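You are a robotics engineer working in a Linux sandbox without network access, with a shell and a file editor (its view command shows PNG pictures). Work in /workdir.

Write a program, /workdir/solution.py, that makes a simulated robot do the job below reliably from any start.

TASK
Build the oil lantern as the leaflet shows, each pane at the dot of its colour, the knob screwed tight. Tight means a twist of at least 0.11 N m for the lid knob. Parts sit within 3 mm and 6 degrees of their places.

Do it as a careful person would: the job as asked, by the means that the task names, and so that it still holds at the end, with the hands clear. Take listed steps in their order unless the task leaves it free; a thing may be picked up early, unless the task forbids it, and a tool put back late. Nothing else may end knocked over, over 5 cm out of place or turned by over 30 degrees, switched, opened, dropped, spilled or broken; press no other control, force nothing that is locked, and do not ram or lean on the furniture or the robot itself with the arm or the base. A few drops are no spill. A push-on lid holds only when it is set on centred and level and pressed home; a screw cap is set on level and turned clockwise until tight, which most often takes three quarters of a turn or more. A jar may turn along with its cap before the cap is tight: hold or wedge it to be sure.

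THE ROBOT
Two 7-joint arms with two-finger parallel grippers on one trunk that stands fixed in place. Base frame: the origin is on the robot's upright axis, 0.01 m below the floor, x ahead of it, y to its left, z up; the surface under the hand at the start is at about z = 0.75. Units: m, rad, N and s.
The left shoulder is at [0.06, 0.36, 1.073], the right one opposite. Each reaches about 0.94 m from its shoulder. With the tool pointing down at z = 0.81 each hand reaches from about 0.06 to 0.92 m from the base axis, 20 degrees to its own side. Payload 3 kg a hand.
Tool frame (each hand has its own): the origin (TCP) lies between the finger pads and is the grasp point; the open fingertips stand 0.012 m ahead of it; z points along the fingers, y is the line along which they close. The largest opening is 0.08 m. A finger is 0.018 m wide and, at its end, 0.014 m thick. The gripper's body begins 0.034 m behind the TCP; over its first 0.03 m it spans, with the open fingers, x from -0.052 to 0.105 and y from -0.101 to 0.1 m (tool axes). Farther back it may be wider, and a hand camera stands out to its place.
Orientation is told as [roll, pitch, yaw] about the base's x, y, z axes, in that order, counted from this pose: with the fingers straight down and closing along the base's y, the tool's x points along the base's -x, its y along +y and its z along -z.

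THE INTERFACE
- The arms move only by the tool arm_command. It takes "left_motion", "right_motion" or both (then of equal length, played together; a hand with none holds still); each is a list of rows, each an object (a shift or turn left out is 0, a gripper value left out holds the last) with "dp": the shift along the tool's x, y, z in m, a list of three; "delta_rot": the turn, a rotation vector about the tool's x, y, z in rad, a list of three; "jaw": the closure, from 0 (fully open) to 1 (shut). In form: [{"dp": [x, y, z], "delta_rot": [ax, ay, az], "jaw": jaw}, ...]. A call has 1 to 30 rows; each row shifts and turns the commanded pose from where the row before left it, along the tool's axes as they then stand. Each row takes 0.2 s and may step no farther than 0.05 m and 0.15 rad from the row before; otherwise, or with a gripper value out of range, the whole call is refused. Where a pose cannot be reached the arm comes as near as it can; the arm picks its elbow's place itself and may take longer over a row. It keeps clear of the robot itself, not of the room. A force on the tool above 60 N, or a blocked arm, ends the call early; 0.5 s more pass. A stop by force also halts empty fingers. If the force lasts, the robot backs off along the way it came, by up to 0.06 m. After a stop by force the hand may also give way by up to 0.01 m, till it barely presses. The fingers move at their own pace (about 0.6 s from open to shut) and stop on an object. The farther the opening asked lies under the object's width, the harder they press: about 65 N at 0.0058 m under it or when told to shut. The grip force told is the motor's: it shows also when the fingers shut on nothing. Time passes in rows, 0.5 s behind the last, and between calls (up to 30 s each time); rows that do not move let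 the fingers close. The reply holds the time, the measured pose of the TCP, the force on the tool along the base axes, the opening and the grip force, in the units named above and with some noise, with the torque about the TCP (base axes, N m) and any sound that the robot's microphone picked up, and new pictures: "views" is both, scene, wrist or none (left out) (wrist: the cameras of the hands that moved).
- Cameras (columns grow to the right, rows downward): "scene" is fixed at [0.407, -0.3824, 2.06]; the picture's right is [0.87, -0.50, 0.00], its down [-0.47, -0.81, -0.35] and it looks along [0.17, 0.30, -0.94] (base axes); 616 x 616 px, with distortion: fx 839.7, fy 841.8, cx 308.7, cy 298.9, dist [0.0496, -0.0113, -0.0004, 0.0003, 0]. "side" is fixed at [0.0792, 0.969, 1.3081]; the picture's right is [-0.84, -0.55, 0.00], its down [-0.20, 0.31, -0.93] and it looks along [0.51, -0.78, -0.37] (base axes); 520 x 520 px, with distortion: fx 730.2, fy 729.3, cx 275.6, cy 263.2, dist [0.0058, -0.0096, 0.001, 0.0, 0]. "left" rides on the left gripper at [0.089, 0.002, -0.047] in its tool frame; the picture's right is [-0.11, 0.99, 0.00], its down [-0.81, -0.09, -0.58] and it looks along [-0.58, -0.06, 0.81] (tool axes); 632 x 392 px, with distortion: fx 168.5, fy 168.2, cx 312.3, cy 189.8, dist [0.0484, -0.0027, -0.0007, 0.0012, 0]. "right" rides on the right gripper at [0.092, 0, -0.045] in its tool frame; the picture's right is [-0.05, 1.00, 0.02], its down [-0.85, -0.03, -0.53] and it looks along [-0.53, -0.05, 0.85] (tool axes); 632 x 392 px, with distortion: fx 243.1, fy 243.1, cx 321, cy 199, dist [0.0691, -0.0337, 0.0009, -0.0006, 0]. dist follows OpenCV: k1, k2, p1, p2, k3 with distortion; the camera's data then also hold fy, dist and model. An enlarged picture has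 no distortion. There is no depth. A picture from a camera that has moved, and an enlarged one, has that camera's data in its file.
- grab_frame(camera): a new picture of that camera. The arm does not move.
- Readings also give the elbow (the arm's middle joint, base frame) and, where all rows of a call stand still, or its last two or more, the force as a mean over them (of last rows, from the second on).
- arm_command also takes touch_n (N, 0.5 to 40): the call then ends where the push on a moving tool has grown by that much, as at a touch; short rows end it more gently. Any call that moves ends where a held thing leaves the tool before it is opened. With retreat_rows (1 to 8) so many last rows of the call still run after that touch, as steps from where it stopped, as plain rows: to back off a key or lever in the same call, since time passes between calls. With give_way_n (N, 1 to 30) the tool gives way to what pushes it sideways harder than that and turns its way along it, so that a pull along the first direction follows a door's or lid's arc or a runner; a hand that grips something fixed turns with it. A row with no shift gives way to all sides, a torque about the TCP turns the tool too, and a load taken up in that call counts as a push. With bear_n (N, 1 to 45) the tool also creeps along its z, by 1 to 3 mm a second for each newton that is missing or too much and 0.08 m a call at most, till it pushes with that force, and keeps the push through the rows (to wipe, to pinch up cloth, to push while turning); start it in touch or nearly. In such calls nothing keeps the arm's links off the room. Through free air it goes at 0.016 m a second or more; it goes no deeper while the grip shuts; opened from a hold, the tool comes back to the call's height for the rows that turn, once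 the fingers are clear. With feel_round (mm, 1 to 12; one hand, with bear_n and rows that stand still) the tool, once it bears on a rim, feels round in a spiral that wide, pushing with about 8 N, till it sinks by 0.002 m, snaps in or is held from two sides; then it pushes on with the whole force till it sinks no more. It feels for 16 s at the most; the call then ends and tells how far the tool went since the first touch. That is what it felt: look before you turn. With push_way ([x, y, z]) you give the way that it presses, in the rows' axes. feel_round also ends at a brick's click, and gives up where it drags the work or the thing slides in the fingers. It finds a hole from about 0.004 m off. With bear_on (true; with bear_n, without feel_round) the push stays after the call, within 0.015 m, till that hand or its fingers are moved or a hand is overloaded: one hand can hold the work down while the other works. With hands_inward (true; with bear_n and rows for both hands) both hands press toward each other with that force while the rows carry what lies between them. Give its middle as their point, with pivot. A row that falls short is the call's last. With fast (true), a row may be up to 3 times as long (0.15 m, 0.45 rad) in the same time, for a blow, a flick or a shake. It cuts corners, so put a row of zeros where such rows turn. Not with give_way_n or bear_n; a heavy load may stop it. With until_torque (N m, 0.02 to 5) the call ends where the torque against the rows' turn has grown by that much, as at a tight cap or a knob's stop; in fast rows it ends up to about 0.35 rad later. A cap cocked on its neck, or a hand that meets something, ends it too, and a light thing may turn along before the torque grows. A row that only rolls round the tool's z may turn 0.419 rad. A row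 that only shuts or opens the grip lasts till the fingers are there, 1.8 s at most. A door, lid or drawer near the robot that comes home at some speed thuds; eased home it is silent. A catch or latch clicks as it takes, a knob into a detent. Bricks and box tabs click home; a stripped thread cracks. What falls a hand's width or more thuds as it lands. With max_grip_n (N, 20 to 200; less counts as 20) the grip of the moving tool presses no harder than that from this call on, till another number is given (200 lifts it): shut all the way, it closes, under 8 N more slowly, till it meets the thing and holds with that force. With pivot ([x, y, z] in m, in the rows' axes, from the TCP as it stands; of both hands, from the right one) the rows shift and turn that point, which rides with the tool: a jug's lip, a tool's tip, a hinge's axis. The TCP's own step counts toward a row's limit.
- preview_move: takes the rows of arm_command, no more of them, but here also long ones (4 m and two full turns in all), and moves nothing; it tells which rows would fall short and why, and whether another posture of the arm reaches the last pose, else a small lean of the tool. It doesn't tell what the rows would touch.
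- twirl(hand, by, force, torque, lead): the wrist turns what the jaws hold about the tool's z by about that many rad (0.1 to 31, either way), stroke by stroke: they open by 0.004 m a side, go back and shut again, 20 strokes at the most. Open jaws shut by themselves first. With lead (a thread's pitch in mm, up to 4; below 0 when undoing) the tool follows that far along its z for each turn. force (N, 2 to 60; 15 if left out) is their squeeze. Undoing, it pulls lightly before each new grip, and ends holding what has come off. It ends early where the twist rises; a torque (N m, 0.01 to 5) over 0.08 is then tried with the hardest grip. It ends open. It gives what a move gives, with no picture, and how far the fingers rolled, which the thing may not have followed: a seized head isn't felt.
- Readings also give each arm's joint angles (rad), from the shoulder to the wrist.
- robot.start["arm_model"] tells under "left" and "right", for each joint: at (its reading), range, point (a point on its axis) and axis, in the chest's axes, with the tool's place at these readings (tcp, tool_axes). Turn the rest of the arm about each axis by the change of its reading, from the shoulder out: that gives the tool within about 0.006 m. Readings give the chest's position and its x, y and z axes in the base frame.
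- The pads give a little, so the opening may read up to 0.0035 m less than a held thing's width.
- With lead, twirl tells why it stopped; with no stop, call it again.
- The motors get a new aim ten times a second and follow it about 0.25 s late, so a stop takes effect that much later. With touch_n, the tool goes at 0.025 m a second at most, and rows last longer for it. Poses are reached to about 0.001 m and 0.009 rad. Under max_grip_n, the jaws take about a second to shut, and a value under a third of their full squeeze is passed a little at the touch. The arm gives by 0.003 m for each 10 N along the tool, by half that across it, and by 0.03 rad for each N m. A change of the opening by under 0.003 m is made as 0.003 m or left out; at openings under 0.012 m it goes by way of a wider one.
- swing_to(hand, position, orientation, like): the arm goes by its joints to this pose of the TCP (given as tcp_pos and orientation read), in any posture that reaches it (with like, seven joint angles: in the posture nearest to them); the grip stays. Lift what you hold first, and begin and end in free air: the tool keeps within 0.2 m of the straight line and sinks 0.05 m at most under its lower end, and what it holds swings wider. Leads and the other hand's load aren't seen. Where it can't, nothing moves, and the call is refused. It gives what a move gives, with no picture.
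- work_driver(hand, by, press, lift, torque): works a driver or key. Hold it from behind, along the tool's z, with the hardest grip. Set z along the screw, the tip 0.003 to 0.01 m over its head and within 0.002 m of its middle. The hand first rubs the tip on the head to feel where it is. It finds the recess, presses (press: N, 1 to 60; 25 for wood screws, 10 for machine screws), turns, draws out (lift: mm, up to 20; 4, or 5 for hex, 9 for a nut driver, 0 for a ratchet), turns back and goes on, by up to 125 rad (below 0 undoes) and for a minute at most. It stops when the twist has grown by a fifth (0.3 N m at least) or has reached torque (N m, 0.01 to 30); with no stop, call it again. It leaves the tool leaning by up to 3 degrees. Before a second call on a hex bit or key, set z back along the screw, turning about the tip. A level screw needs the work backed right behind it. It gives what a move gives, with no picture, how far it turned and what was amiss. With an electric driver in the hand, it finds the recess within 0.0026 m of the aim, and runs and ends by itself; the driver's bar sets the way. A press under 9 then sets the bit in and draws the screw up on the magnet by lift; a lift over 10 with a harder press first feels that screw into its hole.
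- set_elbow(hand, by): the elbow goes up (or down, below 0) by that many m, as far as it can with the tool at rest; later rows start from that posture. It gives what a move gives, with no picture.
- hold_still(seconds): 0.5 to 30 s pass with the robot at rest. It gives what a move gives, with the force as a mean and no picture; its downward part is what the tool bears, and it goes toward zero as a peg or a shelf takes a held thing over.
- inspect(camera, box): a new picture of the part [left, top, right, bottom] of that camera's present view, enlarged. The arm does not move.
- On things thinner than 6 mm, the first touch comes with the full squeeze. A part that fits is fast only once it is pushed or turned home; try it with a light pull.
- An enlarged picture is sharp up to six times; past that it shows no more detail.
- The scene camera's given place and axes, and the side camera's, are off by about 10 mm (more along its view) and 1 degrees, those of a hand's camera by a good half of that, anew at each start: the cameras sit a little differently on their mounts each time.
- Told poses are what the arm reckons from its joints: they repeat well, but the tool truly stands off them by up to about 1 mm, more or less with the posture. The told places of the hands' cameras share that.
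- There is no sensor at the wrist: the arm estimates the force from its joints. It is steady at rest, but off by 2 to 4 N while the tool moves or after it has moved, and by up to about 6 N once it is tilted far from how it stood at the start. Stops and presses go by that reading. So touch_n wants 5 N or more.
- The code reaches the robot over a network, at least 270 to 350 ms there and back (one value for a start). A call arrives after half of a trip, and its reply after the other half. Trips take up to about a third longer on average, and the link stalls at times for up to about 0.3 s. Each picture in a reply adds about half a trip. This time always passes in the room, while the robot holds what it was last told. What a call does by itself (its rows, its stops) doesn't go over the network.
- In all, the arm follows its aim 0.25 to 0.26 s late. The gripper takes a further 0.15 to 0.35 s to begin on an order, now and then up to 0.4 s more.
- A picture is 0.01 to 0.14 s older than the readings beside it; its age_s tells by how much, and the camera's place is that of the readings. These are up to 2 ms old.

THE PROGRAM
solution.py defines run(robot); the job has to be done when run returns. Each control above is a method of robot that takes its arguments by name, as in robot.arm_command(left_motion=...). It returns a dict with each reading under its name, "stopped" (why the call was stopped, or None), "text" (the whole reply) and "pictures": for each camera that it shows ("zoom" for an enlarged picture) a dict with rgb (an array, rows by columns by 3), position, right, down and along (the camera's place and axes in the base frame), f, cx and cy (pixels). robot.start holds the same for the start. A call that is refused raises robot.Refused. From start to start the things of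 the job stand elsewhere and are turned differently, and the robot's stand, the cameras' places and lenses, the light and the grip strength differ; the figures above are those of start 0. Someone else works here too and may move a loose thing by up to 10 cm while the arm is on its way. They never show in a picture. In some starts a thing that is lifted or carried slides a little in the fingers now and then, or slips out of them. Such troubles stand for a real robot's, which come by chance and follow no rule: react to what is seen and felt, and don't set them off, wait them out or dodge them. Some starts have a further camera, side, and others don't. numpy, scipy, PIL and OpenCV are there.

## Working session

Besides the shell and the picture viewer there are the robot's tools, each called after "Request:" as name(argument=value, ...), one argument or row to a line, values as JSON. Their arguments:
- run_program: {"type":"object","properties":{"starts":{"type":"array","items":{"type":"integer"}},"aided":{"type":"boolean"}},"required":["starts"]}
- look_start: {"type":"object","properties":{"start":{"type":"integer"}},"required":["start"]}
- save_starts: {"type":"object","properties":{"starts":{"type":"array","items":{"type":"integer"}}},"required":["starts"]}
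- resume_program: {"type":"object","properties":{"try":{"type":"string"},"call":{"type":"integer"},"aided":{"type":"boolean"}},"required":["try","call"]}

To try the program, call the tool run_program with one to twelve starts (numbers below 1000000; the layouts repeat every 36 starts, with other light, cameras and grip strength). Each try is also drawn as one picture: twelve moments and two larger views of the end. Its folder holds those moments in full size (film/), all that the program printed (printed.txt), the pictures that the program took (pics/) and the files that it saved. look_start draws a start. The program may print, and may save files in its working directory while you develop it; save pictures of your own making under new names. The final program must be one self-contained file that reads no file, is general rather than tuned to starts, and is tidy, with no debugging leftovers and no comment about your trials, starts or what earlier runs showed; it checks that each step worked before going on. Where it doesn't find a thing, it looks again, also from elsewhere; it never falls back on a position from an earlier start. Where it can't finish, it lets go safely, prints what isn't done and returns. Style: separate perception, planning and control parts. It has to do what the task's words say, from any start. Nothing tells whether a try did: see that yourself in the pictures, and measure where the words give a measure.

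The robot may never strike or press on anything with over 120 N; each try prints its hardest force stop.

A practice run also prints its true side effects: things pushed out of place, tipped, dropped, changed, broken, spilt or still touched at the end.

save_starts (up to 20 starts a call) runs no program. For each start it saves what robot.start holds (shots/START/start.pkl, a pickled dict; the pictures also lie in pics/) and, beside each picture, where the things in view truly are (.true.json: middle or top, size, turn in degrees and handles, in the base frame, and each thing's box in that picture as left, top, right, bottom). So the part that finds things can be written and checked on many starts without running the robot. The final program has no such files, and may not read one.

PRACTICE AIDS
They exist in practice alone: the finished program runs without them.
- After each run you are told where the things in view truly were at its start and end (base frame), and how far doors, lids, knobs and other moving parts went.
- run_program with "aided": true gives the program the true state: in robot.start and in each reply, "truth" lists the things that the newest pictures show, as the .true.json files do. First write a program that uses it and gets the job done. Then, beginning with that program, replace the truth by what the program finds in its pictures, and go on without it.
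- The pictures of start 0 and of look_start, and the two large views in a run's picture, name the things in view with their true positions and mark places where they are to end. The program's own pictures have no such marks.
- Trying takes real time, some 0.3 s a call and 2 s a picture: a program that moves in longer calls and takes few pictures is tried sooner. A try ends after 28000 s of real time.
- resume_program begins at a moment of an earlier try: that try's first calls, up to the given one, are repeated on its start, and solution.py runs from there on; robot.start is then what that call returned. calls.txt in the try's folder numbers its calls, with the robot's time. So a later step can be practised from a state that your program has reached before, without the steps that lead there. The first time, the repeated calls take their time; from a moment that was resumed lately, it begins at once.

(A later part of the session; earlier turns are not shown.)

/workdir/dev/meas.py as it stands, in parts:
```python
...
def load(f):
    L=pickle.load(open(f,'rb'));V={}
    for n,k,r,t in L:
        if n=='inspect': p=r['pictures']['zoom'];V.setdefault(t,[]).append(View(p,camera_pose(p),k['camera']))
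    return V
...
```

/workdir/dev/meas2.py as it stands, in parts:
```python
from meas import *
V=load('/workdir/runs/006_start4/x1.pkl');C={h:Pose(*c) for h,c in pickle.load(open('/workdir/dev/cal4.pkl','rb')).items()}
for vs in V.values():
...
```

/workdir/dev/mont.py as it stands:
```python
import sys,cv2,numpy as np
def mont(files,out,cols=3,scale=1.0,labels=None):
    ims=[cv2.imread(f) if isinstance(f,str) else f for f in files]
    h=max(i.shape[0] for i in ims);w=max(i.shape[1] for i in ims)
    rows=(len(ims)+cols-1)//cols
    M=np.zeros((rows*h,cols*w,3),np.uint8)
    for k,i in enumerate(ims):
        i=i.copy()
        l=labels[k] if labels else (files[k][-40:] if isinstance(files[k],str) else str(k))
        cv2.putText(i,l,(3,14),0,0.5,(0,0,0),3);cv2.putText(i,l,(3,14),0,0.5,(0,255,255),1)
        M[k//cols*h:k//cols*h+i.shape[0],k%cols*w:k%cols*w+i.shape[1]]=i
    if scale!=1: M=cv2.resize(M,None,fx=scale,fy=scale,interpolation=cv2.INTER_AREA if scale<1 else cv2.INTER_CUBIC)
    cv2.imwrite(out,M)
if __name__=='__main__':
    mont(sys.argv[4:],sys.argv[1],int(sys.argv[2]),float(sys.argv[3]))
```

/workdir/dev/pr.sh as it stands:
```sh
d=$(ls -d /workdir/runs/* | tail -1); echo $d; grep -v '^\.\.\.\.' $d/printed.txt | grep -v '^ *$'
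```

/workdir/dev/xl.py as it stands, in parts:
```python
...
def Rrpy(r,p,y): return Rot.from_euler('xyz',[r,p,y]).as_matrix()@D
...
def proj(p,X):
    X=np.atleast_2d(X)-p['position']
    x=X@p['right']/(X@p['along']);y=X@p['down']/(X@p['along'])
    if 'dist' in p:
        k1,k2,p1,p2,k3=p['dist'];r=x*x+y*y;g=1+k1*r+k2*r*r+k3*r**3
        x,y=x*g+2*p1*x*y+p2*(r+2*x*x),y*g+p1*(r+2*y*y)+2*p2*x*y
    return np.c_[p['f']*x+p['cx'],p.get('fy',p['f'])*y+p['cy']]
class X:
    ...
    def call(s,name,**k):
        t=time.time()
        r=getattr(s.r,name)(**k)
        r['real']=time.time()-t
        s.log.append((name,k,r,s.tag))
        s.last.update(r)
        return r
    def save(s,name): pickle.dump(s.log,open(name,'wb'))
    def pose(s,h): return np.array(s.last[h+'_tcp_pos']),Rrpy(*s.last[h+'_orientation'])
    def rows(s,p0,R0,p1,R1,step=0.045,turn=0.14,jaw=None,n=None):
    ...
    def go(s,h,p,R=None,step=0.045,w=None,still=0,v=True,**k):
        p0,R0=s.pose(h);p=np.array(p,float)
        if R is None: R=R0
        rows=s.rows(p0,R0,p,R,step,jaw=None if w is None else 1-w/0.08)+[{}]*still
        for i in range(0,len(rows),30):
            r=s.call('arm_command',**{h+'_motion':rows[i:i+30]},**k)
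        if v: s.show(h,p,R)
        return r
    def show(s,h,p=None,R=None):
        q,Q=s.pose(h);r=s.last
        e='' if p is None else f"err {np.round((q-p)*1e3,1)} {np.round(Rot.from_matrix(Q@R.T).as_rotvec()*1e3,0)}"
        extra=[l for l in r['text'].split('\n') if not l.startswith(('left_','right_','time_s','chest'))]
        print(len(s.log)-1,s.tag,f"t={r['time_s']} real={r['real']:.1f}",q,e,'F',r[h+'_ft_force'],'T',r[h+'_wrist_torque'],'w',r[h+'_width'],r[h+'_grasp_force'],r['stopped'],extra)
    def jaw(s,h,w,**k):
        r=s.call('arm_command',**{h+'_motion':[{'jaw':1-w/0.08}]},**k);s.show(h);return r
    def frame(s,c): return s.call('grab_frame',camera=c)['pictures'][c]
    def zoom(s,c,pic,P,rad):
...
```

View /workdir/view/m1.png

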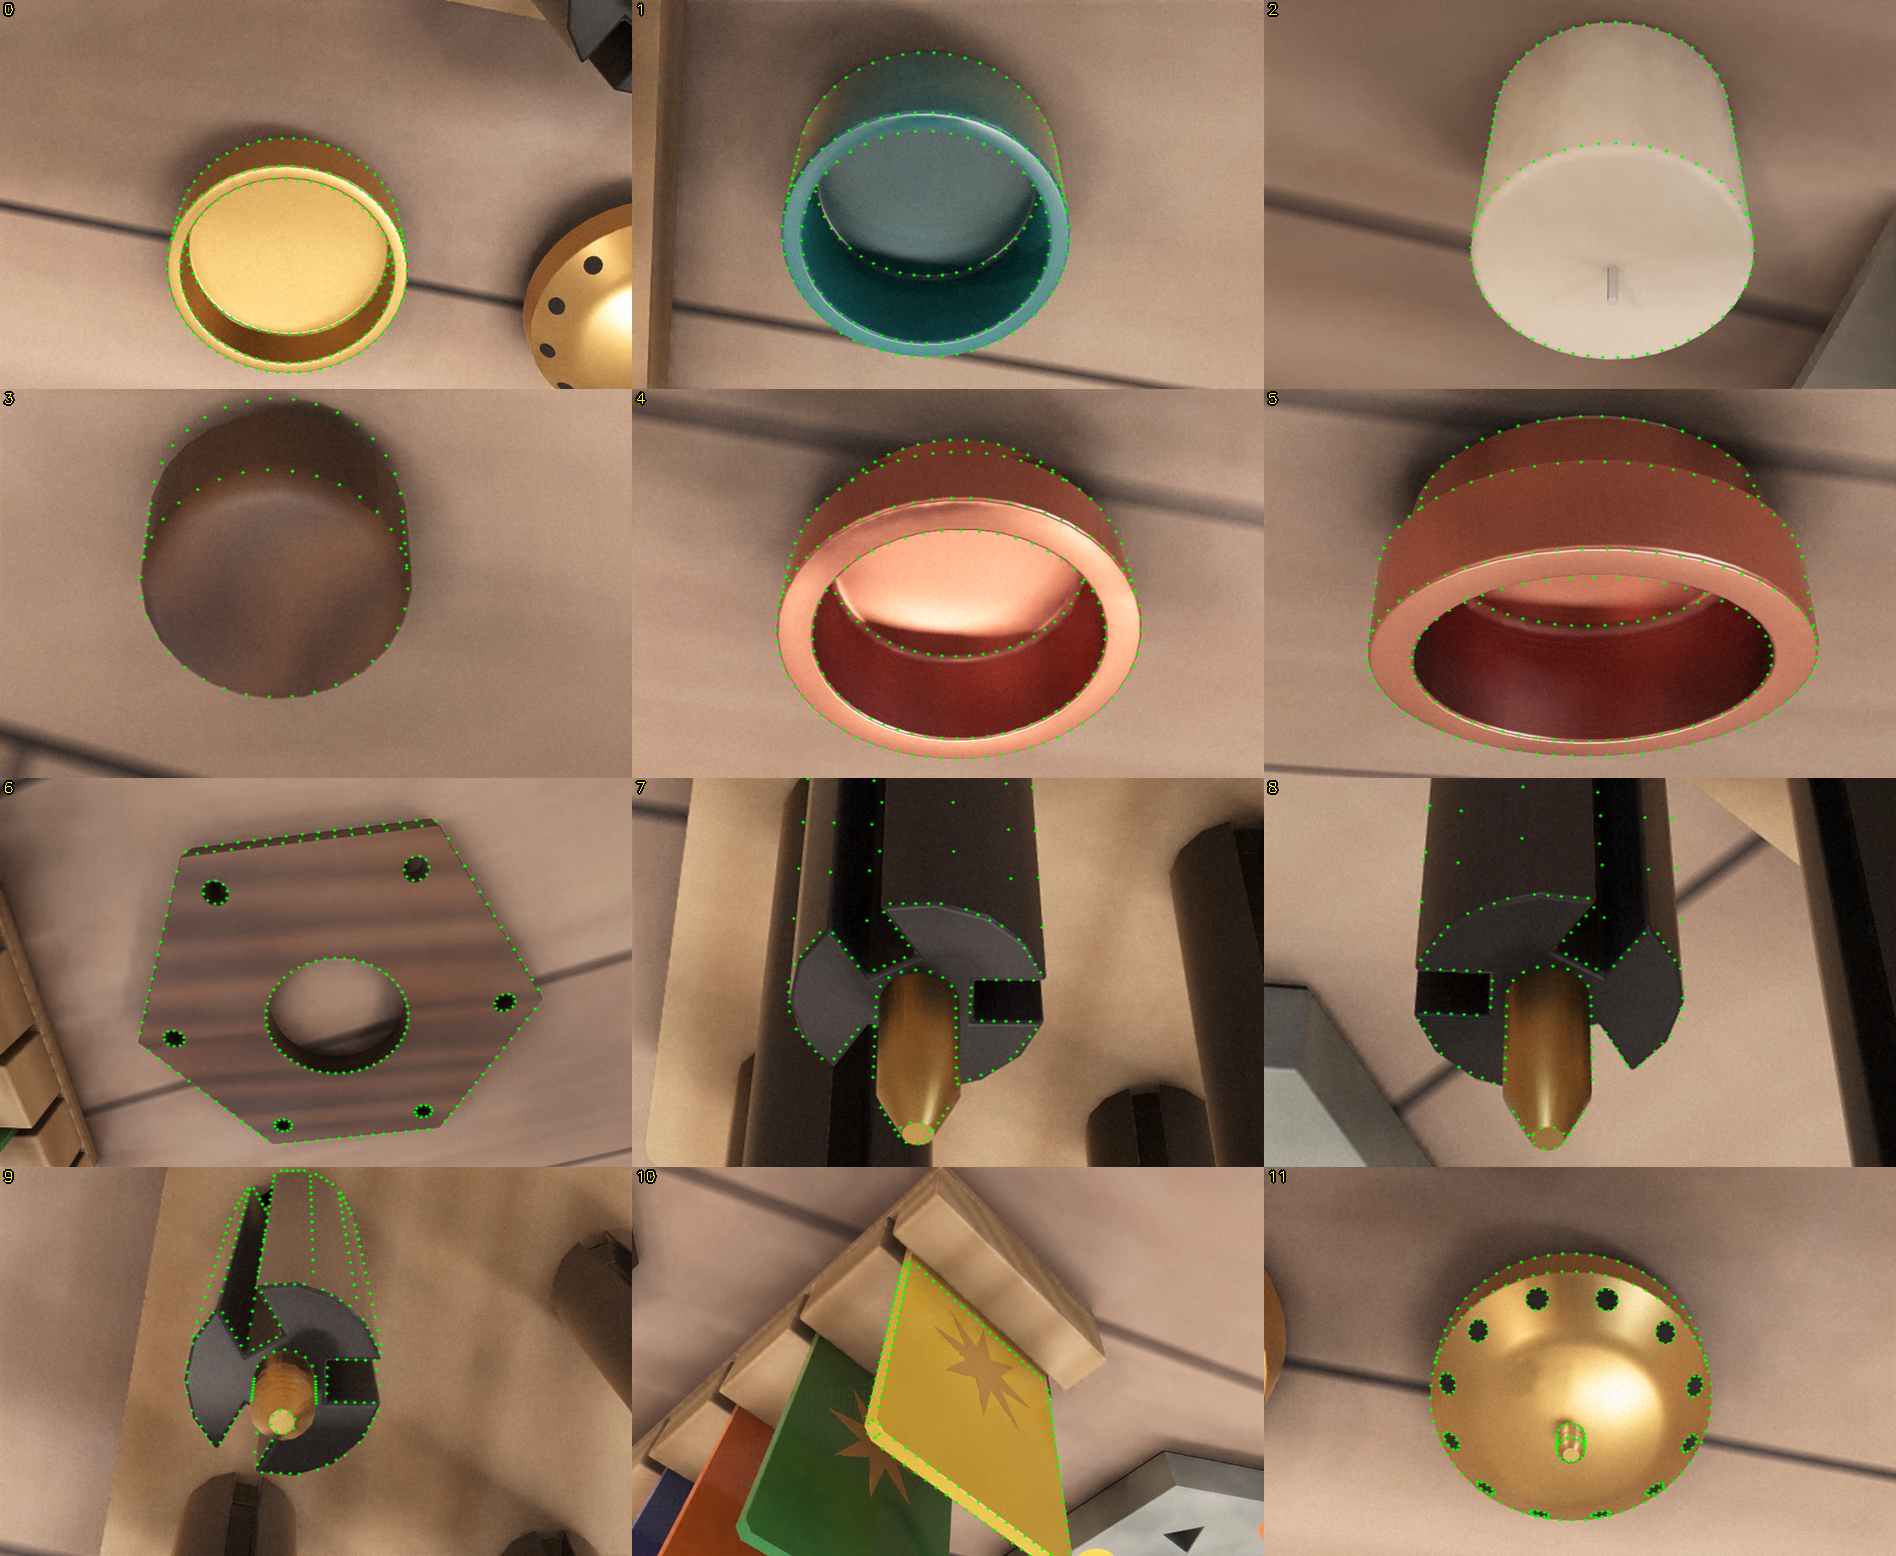

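```bash
cd /workdir; cat >> dev/xl.py <<'E'
class Y(X):
    def __init__(s,robot):
        X.__init__(s,robot);s.cmd={h:list(s.pose(h)) for h in('left','right')}
        s.S=pickle.load(open('/workdir/shots/4/start.pkl','rb'));s.mount={}
        for h in('left','right'):
            P,R=np.array(s.S[h+'_tcp_pos']),Rrpy(*s.S[h+'_orientation']);p=s.S['pictures'][h];s.mount[h]=(R.T@(p['position']-P),R.T@np.c_[p['right'],p['down'],p['along']])
        s.n={'left':1,'right':1}
    def look(s,h,T,rad):
        q=dict(s.S['pictures'][h])
        if h in s.mount:
            P,R=s.pose(h);q['position']=P+R@s.mount[h][0];q['right'],q['down'],q['along']=(R@s.mount[h][1]).T
        T=np.array(T,float);uv=proj(q,T+rad*np.array([q['right'],-q['right'],q['down'],-q['down']]));H,W=q['rgb'].shape[:2]
        box=[int(max(0,uv[:,0].min())),int(max(0,uv[:,1].min())),int(min(W,uv[:,0].max()+1)),int(min(H,uv[:,1].max()+1))]
        return s.call('inspect',camera=h,box=box)
    def show(s,h,p=None,R=None):
        q,Q=s.pose(h);r=s.last
        e='' if p is None else f"err {np.round((q-p)*1e3,1)} {np.round(Rot.from_matrix(Q@R.T).as_rotvec()*1e3,0)}"
        extra=[l for l in r['text'].split('\n') if not l.startswith(('left_','right_','time_s','chest','left joints','right joints'))]
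        print(len(s.log)-1,s.tag,f"z={q[2]}",e,'F',r[h+'_ft_force'],'w',r[h+'_width'],r[h+'_grasp_force'],*extra)
    def mv(s,h,*way,w=None,v=False,step=0.045,still=0,sync=True,**k):
        rows=[]
        for p,R in way:
            p=np.array(p,float);rows+=s.rows(*s.cmd[h],p,R,step,jaw=None if w is None else 1-w/0.08);s.cmd[h]=[p,R]
        rows+=[{}]*still
        for i in range(0,len(rows),30):
            r=s.call('arm_command',**{h+'_motion':rows[i:i+30]},**k)
            if r['stopped']: break
        if v or r['stopped']: s.show(h,p,R)
        q,Q=s.pose(h)
        if r['stopped'] or 'bear_n' in k: s.cmd[h]=[q,Q];s.n[h]=0
        elif sync:
            s.n[h]=min(s.n[h]+1,5);a=1/s.n[h]
            s.cmd[h]=[p+a*(q-p),R@Rot.from_rotvec(a*Rot.from_matrix(R.T@Q).as_rotvec()).as_matrix()]
        return r
    def pick(s,h,p,R,w,up=0.93,grip=40):
        p=np.array(p)*1e-3;c=s.cmd[h]
        s.mv(h,([*c[0][:2],max(up,c[0][2])],c[1]),([*p[:2],up],R),w=w)
        s.mv(h,(p+(0,0,0.03),R));s.mv(h,(p,R),step=0.01)
        s.jaw(h,0,max_grip_n=grip)
        s.mv(h,(p+(0,0,0.02),R),step=0.005);s.mv(h,([*p[:2],up],R))
    def put(s,h,p,R,depth,w,up=0.93,bear=15):
        p=np.array(p)*1e-3
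        s.mv(h,([*p[:2],up],R));s.mv(h,(p+(0,0,depth*1e-3+0.02),R));s.mv(h,(p+(0,0,depth*1e-3+0.004),R),still=1)
        s.look(h,p-(0,0,0.01),0.07)
        s.mv(h,(p-(0,0,0.008),R),step=0.002,touch_n=6,v=True)
        s.mv(h,tuple(s.cmd[h]),still=8,bear_n=bear,v=True)
        s.jaw(h,w)
        s.mv(h,([*s.cmd[h][0][:2],up],R),v=True)
E
cat > solution.py <<'E'
import sys,os; sys.path.insert(0,'/workdir/dev')
from xl import *
def run(robot):
    x=Y(robot)
    try: job(x)
    finally: x.save('x1.pkl');print(' '*3000)
def job(x):
    d=np.pi/180
    def showside(dz,rad):
        x.mv('left',([0.36,0.43,1.06+dz],Rrpy(0,0,-1.0)),still=2);x.look('side',[0.36,0.43,1.05],rad)
    BL=np.array([645.2,-78.0,755.8]);BR=np.array([645.15,-77.7,755.1])
    x.tag='dish';R=Rrpy(0,-0.15,-0.4)
    x.pick('left',[799.9,46.8,740.2+7+12],R,0.066);showside(0,0.045)
    x.put('left',BL+(-1.4,.6,-5+7+12),R,5,0.066)
    x.tag='cup';R=Rrpy(0,0,-1.77)
    x.pick('left',[685.1,203.3,761.7-9+12],R,0.06)
    x.put('left',BL+(0,0,-5+3+22.4-9+12),R,12,0.06)
    x.mv('left',([0.45,0.3,0.95],Rrpy(0,0,0)))
    x.tag='candle';R=Rrpy(0,0,0)
    x.pick('right',[800,-356.4,769.5-8+12],R,0.05)
    x.put('right',BR+(0,0,-5+6+30.5-8+12),R,20,0.05)
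    x.mv('right',([0.45,-0.3,0.95],Rrpy(0,0,0)))
    posts=[(722.5,83.7,84),(630.6,101.9,-31.5),(676.5,92.7,169),(732.5,131.7,-171),(686.5,140.7,62),(640.5,149.7,-158)]
    for k,(px,py,yaw) in enumerate(posts):
        x.tag=f'post{k}'
        y=(yaw+60)%60-60
        x.pick('left',[px,py,839-11],Rrpy(0,0,y*d),0.034,up=0.96)
        if k==0: showside(0.07,0.02);x.look('side',[0.36,0.43,1.12],0.1)
        a=-34.0+60*k
        turn=(a-yaw+60)%120-60
        x.put('left',BL+(57.85*np.cos(a*d),57.85*np.sin(a*d),80-11),Rrpy(0,0,(y+turn)*d),14,0.034,up=0.96,bear=25)
    x.mv('left',([0.45,0.3,0.95],Rrpy(0,0,0)))
    x.look('scene',BL*1e-3+(0,0,.04),0.11);x.look('side',BL*1e-3+(0,0,.04),0.11);x.look('scene',[.68,.117,.76],0.09)
E
```

```text
(no output)
```

Request:
run_program(
  starts=[4],
  aided=true,
)

```text
start 4: the program ran to its end; ended at 247 s after 137 calls; force stops 2, the hardest at 64 N; side effects: none; picture: runs/007_start4/film.png
truly, at the start (base frame, m): grooved post middle [0.64, 0.15, 0.798], turned -158.0 degrees; grooved post middle [0.63, 0.102, 0.798], turned -31.0 degrees; grooved post middle [0.686, 0.141, 0.798], turned 62.0 degrees; grooved post middle [0.676, 0.093, 0.798], turned 169.0 degrees; grooved post middle [0.732, 0.132, 0.798], turned -171.0 degrees; grooved post middle [0.722, 0.084, 0.798], turned 84.0 degrees; red pane middle [0.623, -0.267, 0.783], turned -127.0 degrees; orange pane middle [0.569, -0.227, 0.783], turned -127.0 degrees; yellow pane middle [0.516, -0.187, 0.783], turned 53.0 degrees; green pane middle [0.542, -0.207, 0.783], turned -127.0 degrees; blue pane middle [0.596, -0.247, 0.783], turned -127.0 degrees; purple pane middle [0.65, -0.287, 0.783], turned 53.0 degrees; drip dish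 middle [0.801, 0.047, 0.746], turned -101.0 degrees; candle cup middle [0.685, 0.204, 0.75], turned 24.0 degrees; votive candle middle [0.8, -0.356, 0.755], turned 47.0 degrees; lantern crown middle [0.497, -0.344, 0.744], turned -115.0 degrees
truly, at the end (base frame, m): grooved post middle [0.641, -0.135, 0.795], turned 147.0 degrees; grooved post middle [0.724, -0.149, 0.748], turned -53.0 degrees; grooved post middle [0.593, -0.103, 0.795], turned 86.0 degrees; grooved post middle [0.65, -0.02, 0.795], turned -154.0 degrees; grooved post middle [0.598, -0.045, 0.795], turned 147.0 degrees; grooved post middle [0.724, 0.087, 0.798], turned 95.0 degrees; red pane middle [0.623, -0.267, 0.783], turned -127.0 degrees; orange pane middle [0.569, -0.227, 0.783], turned -127.0 degrees; yellow pane middle [0.516, -0.187, 0.783], turned 53.0 degrees; green pane middle [0.542, -0.207, 0.783], turned -127.0 degrees; blue pane middle [0.596, -0.247, 0.783], turned -127.0 degrees; purple pane middle [0.65, -0.287, 0.783], turned 53.0 degrees; drip dish middle [0.736, 0.075, 0.785], turned 54.0 degrees; candle cup middle [0.685, 0.204, 0.75], turned 24.0 degrees; votive candle middle [0.646, -0.078, 0.766], turned 47.0 degrees; lantern crown middle [0.497, -0.344, 0.744], turned -115.0 degrees
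```

```bash
cd /workdir; dev/pr.sh | cut -c1-330
```

```text
/workdir/runs/007_start4
4 dish z=0.7595  F [-0.9, 0.7, 0.2] w 0.0506 35.9
9 dish z=0.9373 err [-18.1  30.9   7.3] [  8.  10. -47.] F [-0.4, 1.2, -2.3] w 0.0506 36.4 stops so far: 1, the hardest at 60 N stopped in row 14 (right hand): the force on the tool passed its limit at 60 N (the readings are from after the stop); the commanded pose is now the measured one
13 dish z=0.7708 err [ 0.4 -0.2  9. ] [-2.  1. -2.] F [-0.4, 1.0, 0.0] w 0.0506 36.0 stops so far: 1, the hardest at 60 N stopped in row 7 (left hand): the force on the tool changed by as much as was asked; the commanded pose now lies on the row's line, as far along as the tool got
14 dish z=0.7709 err [ 0.9 -0.3  0.1] [-2. -4.  2.] F [-5.2, 3.7, 10.6] w 0.0506 36.1 stops so far: 1, the hardest at 60 N
15 dish z=0.7708  F [-1.7, -0.1, -1.0] w 0.0655 0.0 stops so far: 1, the hardest at 60 N
16 dish z=0.9161 err [  0.3   2.6 -13.9] [22. -2.  3.] F [2.3, 3.0, -13.1] w 0.0655 0.1 stops so far: 1, the hardest at 60 N
20 cup z=0.7897  F [-5.7, 2.8, 42.9] w 0.0 28.5 stops so far: 1, the hardest at 60 N
27 cup z=0.7666 err [-0.4  0.1 -4.6] [7. 1. 4.] F [-1.3, 1.7, 3.3] w 0.0 27.8 stops so far: 1, the hardest at 60 N
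28 cup z=0.7664 err [-0.2 -0.  -3.9] [ 3. -1.  3.] F [-6.4, 6.0, 15.6] w 0.0 28.4 stops so far: 1, the hardest at 60 N
29 cup z=0.7667  F [-0.4, 2.2, 4.6] w 0.0175 0.2 stops so far: 1, the hardest at 60 N
30 cup z=0.9236 err [ 0.1 -0.4 -6.4] [ 3.  1. -3.] F [-0.3, 0.7, 0.1] w 0.0178 0.0 stops so far: 1, the hardest at 60 N
35 candle z=0.7735  F [1.1, -1.4, 1.4] w 0.0341 35.6 stops so far: 1, the hardest at 60 N
42 candle z=0.7848 err [ 1.  -0.2  2.2] [0. 0. 0.] F [2.9, 0.9, 2.0] w 0.0341 36.4 stops so far: 1, the hardest at 60 N stopped in row 16 (right hand): the force on the tool changed by as much as was asked; the commanded pose now lies on the row's line, as far along as the tool got
43 candle z=0.7847 err [ 0.3  0.1 -0.1] [0. 0. 0.] F [-3.1, -3.5, 15.7] w 0.0341 35.6 stops so far: 1, the hardest at 60 N
44 candle z=0.7847  F [0.7, -1.3, 1.6] w 0.0502 0.0 stops so far: 1, the hardest at 60 N
45 candle z=0.9221 err [-1.5 -0.5 -7.9] [0. 2. 0.] F [1.9, 1.2, -1.4] w 0.0502 0.0 stops so far: 1, the hardest at 60 N
49 post0 z=0.8683 err [10.9 -4.2 40.3] [ -9. -52.  -1.] F [-1.0, 0.9, 6.5] w 0.0173 0.1 stops so far: 2, the hardest at 64 N stopped in row 4 (left hand): the force on the tool passed its limit at 64 N (the readings are from after the stop); the commanded pose is now the measured one
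50 post0 z=0.8647  F [-1.3, 0.8, 0.1] w 0.0 27.6 stops so far: 2, the hardest at 64 N
60 post0 z=0.8147 err [ 0.1 -0.2 -2.1] [ 0.  4. -1.] F [-0.6, 0.4, -0.5] w 0.0 28.2 stops so far: 2, the hardest at 64 N
61 post0 z=0.7683 err [ -0.3  -0.6 -48.1] [-1.  2. -0.] F [-10.9, 8.4, 14.2] w 0.0 28.4 stops so far: 2, the hardest at 64 N
62 post0 z=0.7684  F [0.3, 1.9, -0.2] w 0.0341 0.2 stops so far: 2, the hardest at 64 N
63 post0 z=0.9521 err [-0.4  0.9 -7.9] [ 0.  4. -1.] F [-0.5, 0.7, -0.1] w 0.0341 0.0 stops so far: 2, the hardest at 64 N
67 post1 z=0.8277  F [0.9, 0.3, -0.7] w 0.0182 35.9 stops so far: 2, the hardest at 64 N
74 post1 z=0.8373 err [ 0.5 -0.2 20.5] [0. 0. 0.] F [-0.7, -0.4, -0.6] w 0.0182 35.9 stops so far: 2, the hardest at 64 N stopped in row 6 (left hand): the force on the tool changed by as much as was asked; the commanded pose now lies on the row's line, as far along as the tool got
75 post1 z=0.837 err [ 1.7 -1.2 -0.3] [ 0. -5.  1.] F [-4.7, 3.5, 26.4] w 0.0182 36.2 stops so far: 2, the hardest at 64 N
76 post1 z=0.8366  F [-0.5, -0.4, -0.7] w 0.0343 0.1 stops so far: 2, the hardest at 64 N
77 post1 z=0.9432 err [ -1.7   2.  -16.8] [0. 4. 0.] F [-0.4, -0.7, -1.2] w 0.0343 0.0 stops so far: 2, the hardest at 64 N
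81 post2 z=0.8283  F [-1.8, 0.2, -0.4] w 0.018 36.0 stops so far: 2, the hardest at 64 N
88 post2 z=0.8364 err [ 0.5 -0.1 19.6] [ 1. -2.  3.] F [-1.1, 0.2, -1.3] w 0.018 36.3 stops so far: 2, the hardest at 64 N stopped in row 6 (left hand): the force on the tool changed by as much as was asked; the commanded pose now lies on the row's line, as far along as the tool got
89 post2 z=0.836 err [ 2.1 -1.  -0.4] [-0. -4. -3.] F [-5.0, 2.8, 22.7] w 0.0182 35.7 stops so far: 2, the hardest at 64 N
90 post2 z=0.8357  F [-1.6, 0.5, -0.6] w 0.0343 0.1 stops so far: 2, the hardest at 64 N
91 post2 z=0.944 err [ -1.4   1.3 -16. ] [2. 2. 0.] F [0.6, 0.1, -0.9] w 0.0343 0.2 stops so far: 2, the hardest at 64 N
95 post3 z=0.8281  F [-1.7, 0.4, 0.2] w 0.0182 36.2 stops so far: 2, the hardest at 64 N
102 post3 z=0.8369 err [ 0.1 -0.8 20.1] [ 4. -0. -0.] F [-0.8, -0.3, -1.0] w 0.0182 35.8 stops so far: 2, the hardest at 64 N stopped in row 6 (left hand): the force on the tool changed by as much as was asked; the commanded pose now lies on the row's line, as far along as the tool got
103 post3 z=0.8232 err [  0.2  -0.6 -13.7] [ 2. -0. -0.] F [-7.2, 1.6, 22.1] w 0.0182 35.4 stops so far: 2, the hardest at 64 N
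104 post3 z=0.8232  F [-0.7, -0.9, 0.4] w 0.0343 0.0 stops so far: 2, the hardest at 64 N
105 post3 z=0.9489 err [  0.1   1.8 -11.1] [ 0.  2. -0.] F [-0.4, -1.4, -1.3] w 0.0343 0.1 stops so far: 2, the hardest at 64 N
109 post4 z=0.8274  F [0.0, -0.1, 0.0] w 0.0182 36.0 stops so far: 2, the hardest at 64 N
116 post4 z=0.8352 err [ 0.8 -0.4 18.4] [-4.  0. -2.] F [-0.4, 0.6, -1.2] w 0.0182 35.7 stops so far: 2, the hardest at 64 N stopped in row 7 (left hand): the force on the tool changed by as much as was asked; the commanded pose now lies on the row's line, as far along as the tool got
117 post4 z=0.8232 err [  0.9  -1.1 -12. ] [-2. -5.  0.] F [-4.0, 4.3, 25.3] w 0.0182 36.0 stops so far: 2, the hardest at 64 N
118 post4 z=0.8231  F [-0.5, -0.5, -0.2] w 0.0343 0.0 stops so far: 2, the hardest at 64 N
119 post4 z=0.9462 err [ -0.5   1.2 -13.8] [3. 5. 5.] F [-0.3, -1.3, -1.2] w 0.0343 0.0 stops so far: 2, the hardest at 64 N
123 post5 z=0.8276  F [-1.2, 0.2, 0.0] w 0.0182 36.2 stops so far: 2, the hardest at 64 N
130 post5 z=0.8361 err [-0.4  0.5 19.3] [ 2. -5.  2.] F [-0.9, -0.4, -0.1] w 0.0182 36.2 stops so far: 2, the hardest at 64 N stopped in row 5 (left hand): the force on the tool changed by as much as was asked; the commanded pose now lies on the row's line, as far along as the tool got
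131 post5 z=0.8237 err [  0.7  -1.9 -12.4] [0. 0. 0.] F [-7.7, 3.7, 25.5] w 0.0182 35.8 stops so far: 2, the hardest at 64 N
132 post5 z=0.8236  F [-0.6, -0.5, -0.3] w 0.0343 0.0 stops so far: 2, the hardest at 64 N
133 post5 z=0.9453 err [  0.8   2.  -14.7] [0. 5. 2.] F [-2.3, -0.2, 0.3] w 0.0343 0.1 stops so far: 2, the hardest at 64 N
```

```bash
cd /workdir; d=$(ls -d runs/* | tail -1); python3 - <<E
import sys,pickle;sys.path.insert(0,'dev')
from mont import mont
L=pickle.load(open('$d/x1.pkl','rb'))
I=[i for i,l in enumerate(L) if l[0]=='inspect'];print(I)
I=[8,73,115,135,136,137]
mont([L[i][2]['pictures']['zoom']['rgb'][...,::-1].copy() for i in I],'view/m1.png',3,1,[str(i) for i in I])
E
ls $d/film
```

```text
[8, 12, 26, 41, 54, 55, 59, 73, 87, 101, 115, 129, 135, 136, 137]
00_0s.png
01_17s.png
02_35s.png
03_54s.png
04_71s.png
05_89s.png
06_107s.png
07_128s.png
08_153s.png
09_182s.png
10_215s.png
11_247s.png
```

View /workdir/view/m1.png

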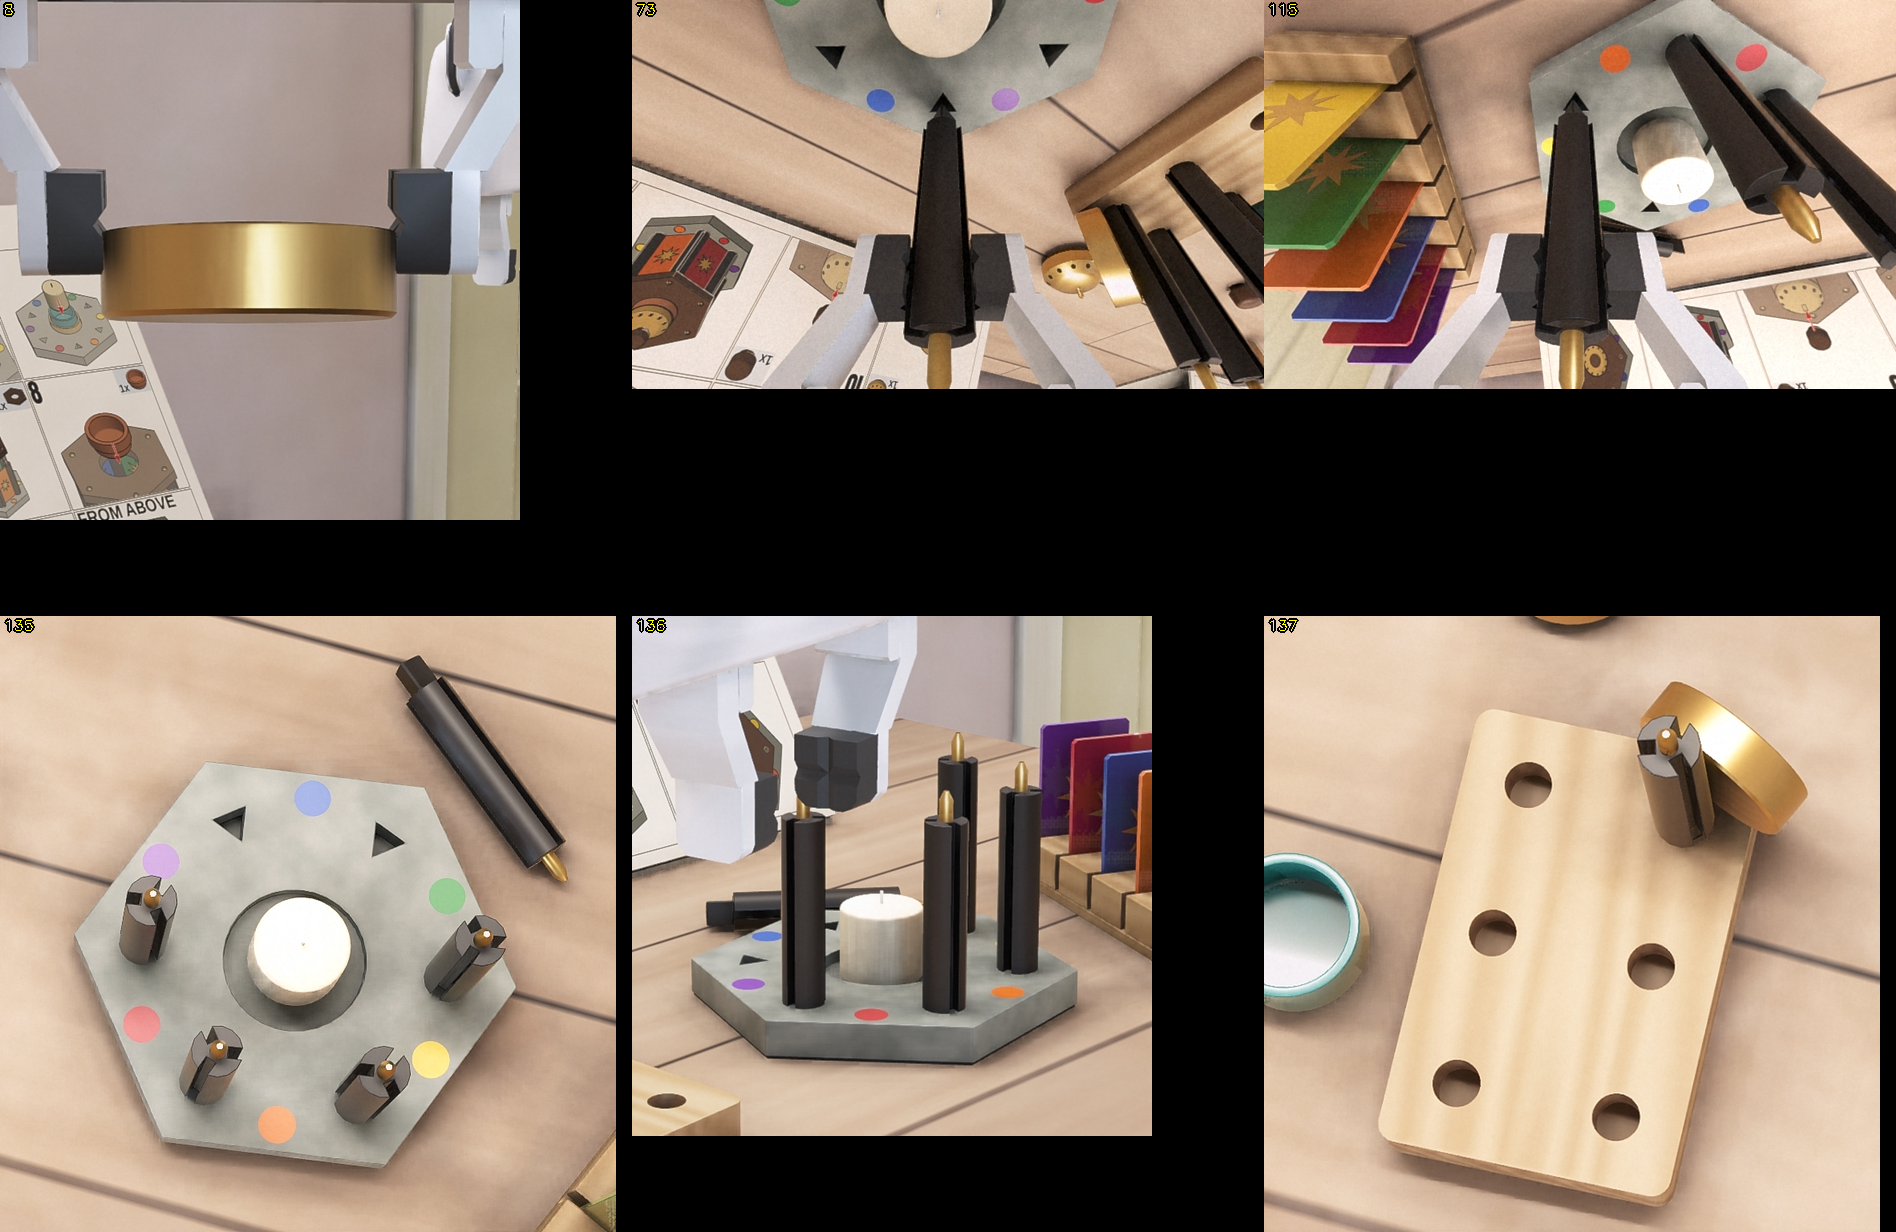

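View /workdir/runs/007_start4/film.png

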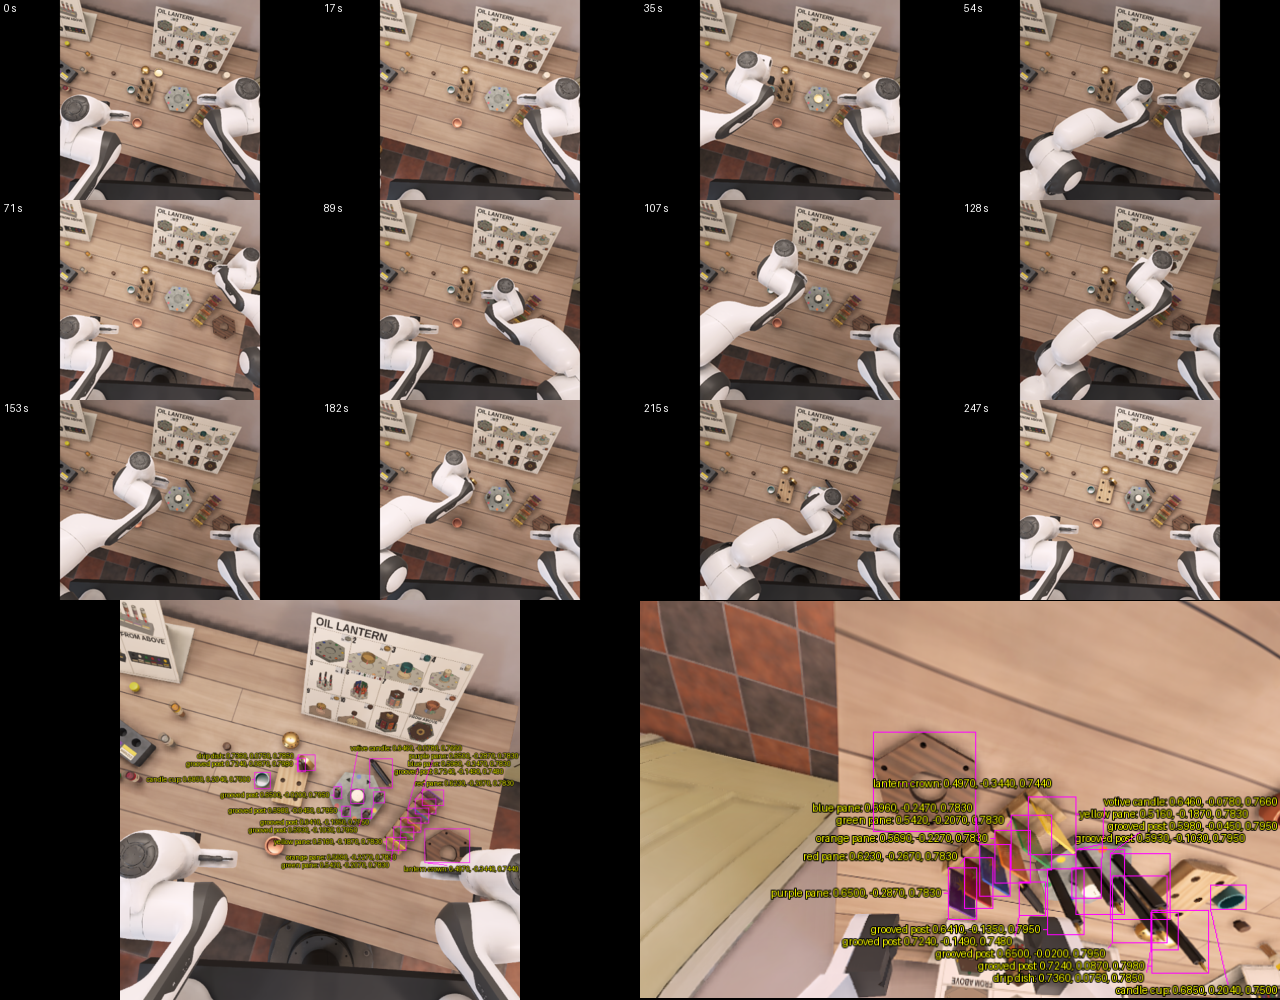

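```bash
cd /workdir; cp solution.py dev/exp3.py; cat > solution.py <<'E'
import sys,os; sys.path.insert(0,'/workdir/dev')
from xl import *
def run(robot):
    x=Y(robot)
    try: job(x)
    finally: x.save('x1.pkl');print(' '*3000)
def job(x):
    x.mv('right',([0.3,-0.5,1.0],Rrpy(0,0,0)),still=3,v=True)
    P=np.array([0.58,0.04,0.98]);a=np.arctan2(0.7228-P[1],0.1816-P[0])
    for y in (a-np.pi,a-1.5*np.pi):
        x.mv('left',(P,Rrpy(0,0,y)),still=3,w=0.04,v=True);x.look('side',P+(0,0,.08),0.14)
    x.look('scene',P+(0,0,.08),0.16)
    x.mv('left',(P-(0,0,.08),Rrpy(0,0,y)),still=3,w=0.04,v=True)
    x.frame('side')
    for st in (0.045,0.03,0.02):
        for dz in (0.15,0):
            x.tag=f'{st}';x.mv('left',(P+(0,0,dz-.08),Rrpy(0,0,y)),step=st,v=True,sync=False)
    x.mv('left',([0.3,0.5,1.0],Rrpy(0,0,0)),still=3,v=True)
    for y in (a-np.pi,a-.5*np.pi):
        x.mv('right',(P,Rrpy(0,0,y)),still=3,w=0.04,v=True);x.look('side',P+(0,0,.08),0.14)
E
```

```text
(no output)
```

Request:
run_program(
  starts=[4],
  aided=true,
)

```text
start 4: the program ran to its end; ended at 39 s after 19 calls; force stops 0; side effects: none; picture: runs/008_start4/film.png
truly, at the start (base frame, m): grooved post middle [0.64, 0.15, 0.798], turned -158.0 degrees; grooved post middle [0.63, 0.102, 0.798], turned -31.0 degrees; grooved post middle [0.686, 0.141, 0.798], turned 62.0 degrees; grooved post middle [0.676, 0.093, 0.798], turned 169.0 degrees; grooved post middle [0.732, 0.132, 0.798], turned -171.0 degrees; grooved post middle [0.722, 0.084, 0.798], turned 84.0 degrees; red pane middle [0.623, -0.267, 0.783], turned -127.0 degrees; orange pane middle [0.569, -0.227, 0.783], turned -127.0 degrees; yellow pane middle [0.516, -0.187, 0.783], turned 53.0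 degrees; green pane middle [0.542, -0.207, 0.783], turned -127.0 degrees; blue pane middle [0.596, -0.247, 0.783], turned -127.0 degrees; purple pane middle [0.65, -0.287, 0.783], turned 53.0 degrees; drip dish middle [0.801, 0.047, 0.746], turned -101.0 degrees; candle cup middle [0.685, 0.204, 0.75], turned 24.0 degrees; votive candle middle [0.8, -0.356, 0.755], turned 47.0 degrees; lantern crown middle [0.497, -0.344, 0.744], turned -115.0 degrees
truly, at the end (base frame, m): grooved post middle [0.64, 0.15, 0.798], turned -158.0 degrees; grooved post middle [0.63, 0.102, 0.798], turned -31.0 degrees; grooved post middle [0.686, 0.141, 0.798], turned 62.0 degrees; grooved post middle [0.676, 0.093, 0.798], turned 169.0 degrees; grooved post middle [0.732, 0.132, 0.798], turned -171.0 degrees; grooved post middle [0.722, 0.084, 0.798], turned 84.0 degrees; red pane middle [0.623, -0.267, 0.783], turned -127.0 degrees; orange pane middle [0.569, -0.227, 0.783], turned -127.0 degrees; yellow pane middle [0.516, -0.187, 0.783], turned 53.0 degrees; green pane middle [0.542, -0.207, 0.783], turned -127.0 degrees; blue pane middle [0.596, -0.247, 0.783], turned -127.0 degrees; purple pane middle [0.65, -0.287, 0.783], turned 53.0 degrees; drip dish middle [0.801, 0.047, 0.746], turned -101.0 degrees; candle cup middle [0.685, 0.204, 0.75], turned 24.0 degrees; votive candle middle [0.8, -0.356, 0.755], turned 47.0 degrees; lantern crown middle [0.497, -0.344, 0.744], turned -115.0 degrees
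```

```bash
cd /workdir; dev/pr.sh | cut -c1-100; d=$(ls -d runs/* | tail -1); python3 - <<E
import sys,pickle;sys.path.insert(0,'dev')
from mont import mont
from xl import *
L=pickle.load(open('$d/x1.pkl','rb'))
ims=[]
for i,(n,k,r,t) in enumerate(L):
    if n=='arm_command': last=r;h='left' if 'left_motion' in k else 'right'
    if n in('inspect','grab_frame'):
        p=list(r['pictures'].values())[0];im=cv2.resize(p['rgb'][...,::-1],None,fx=1.2,fy=1.2)[:624,:624].copy()
        P=np.array(last[h+'_tcp_pos']);R=Rrpy(*last[h+'_orientation'])
        if n=='inspect' and k['camera']=='side':
            ax=int(np.argmax(abs(p['right']@R[:,:2])))
            for a in range(-120,121,20):
                for z in range(-200,21,20):
                    u=(proj(p,P+R[:,ax]*a*1e-3+R[:,2]*z*1e-3)[0]*1.2).astype(int)
                    cv2.circle(im,tuple(u),2 if a and z else 3,(0,0,255),-1)
                    if z==20: cv2.putText(im,'xy'[ax]+str(a),(u[0]-18,u[1]+15),0,0.35,(255,0,0))
                    if a==-120: cv2.putText(im,str(z),tuple(u),0,0.4,(255,0,0))
        ims.append(im)
mont(ims,'view/m1.png',3,1)
E
```

```text
/workdir/runs/008_start4
1  z=1.0 err [-0.7  0.1  0. ] [0. 0. 0.] F [1.5, -0.4, -0.8] w 0.0799 0.0
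2  z=0.9801 err [-0.2 -0.4  0.1] [ 2.  1. -2.] F [-1.0, -0.5, -0.3] w 0.0401 0.0
4  z=0.9799 err [ 0.2 -0.1 -0.1] [ 5. -1.  0.] F [-1.1, 0.7, 0.0] w 0.0401 0.0
7  z=0.9001 err [-0.3 -0.2  0.1] [-4. -0. -2.] F [1.6, 0.5, -0.8] w 0.0401 0.0
9 0.045 z=1.05 err [-0.1  0.6  0. ] [-4. -0. -2.] F [0.4, 0.7, -1.0] w 0.0401 0.2
10 0.045 z=0.9002 err [-0.2 -0.3  0.2] [-4. -0. -2.] F [-0.2, 0.0, 1.3] w 0.0401 0.1
11 0.03 z=1.0502 err [-0.3  0.5  0.2] [-4. -0. -2.] F [1.1, 1.7, -0.5] w 0.0401 0.0
12 0.03 z=0.8996 err [-0.1  0.2 -0.4] [-3.  1. -2.] F [-1.5, 0.8, -0.7] w 0.0401 0.0
13 0.02 z=1.0504 err [-0.1  0.   0.4] [-4. -0. -2.] F [1.5, 1.1, -2.1] w 0.0401 0.1
14 0.02 z=0.8998 err [ 0.4  0.2 -0.2] [-3.  1. -2.] F [-0.4, 0.1, 0.1] w 0.0401 0.0
15 0.02 z=1.0004 err [-1.3 -0.4  0.4] [-2. -2. -0.] F [-0.9, -0.1, 0.7] w 0.0401 0.0
16 0.02 z=0.9803 err [ 0.1 -0.7  0.3] [-1.  2. -3.] F [1.4, 0.2, 1.4] w 0.0401 0.1
18 0.02 z=0.9804 err [ 0.2 -0.3  0.4] [-1. -3.  1.] F [2.1, 1.8, 1.6] w 0.0401 0.1
```

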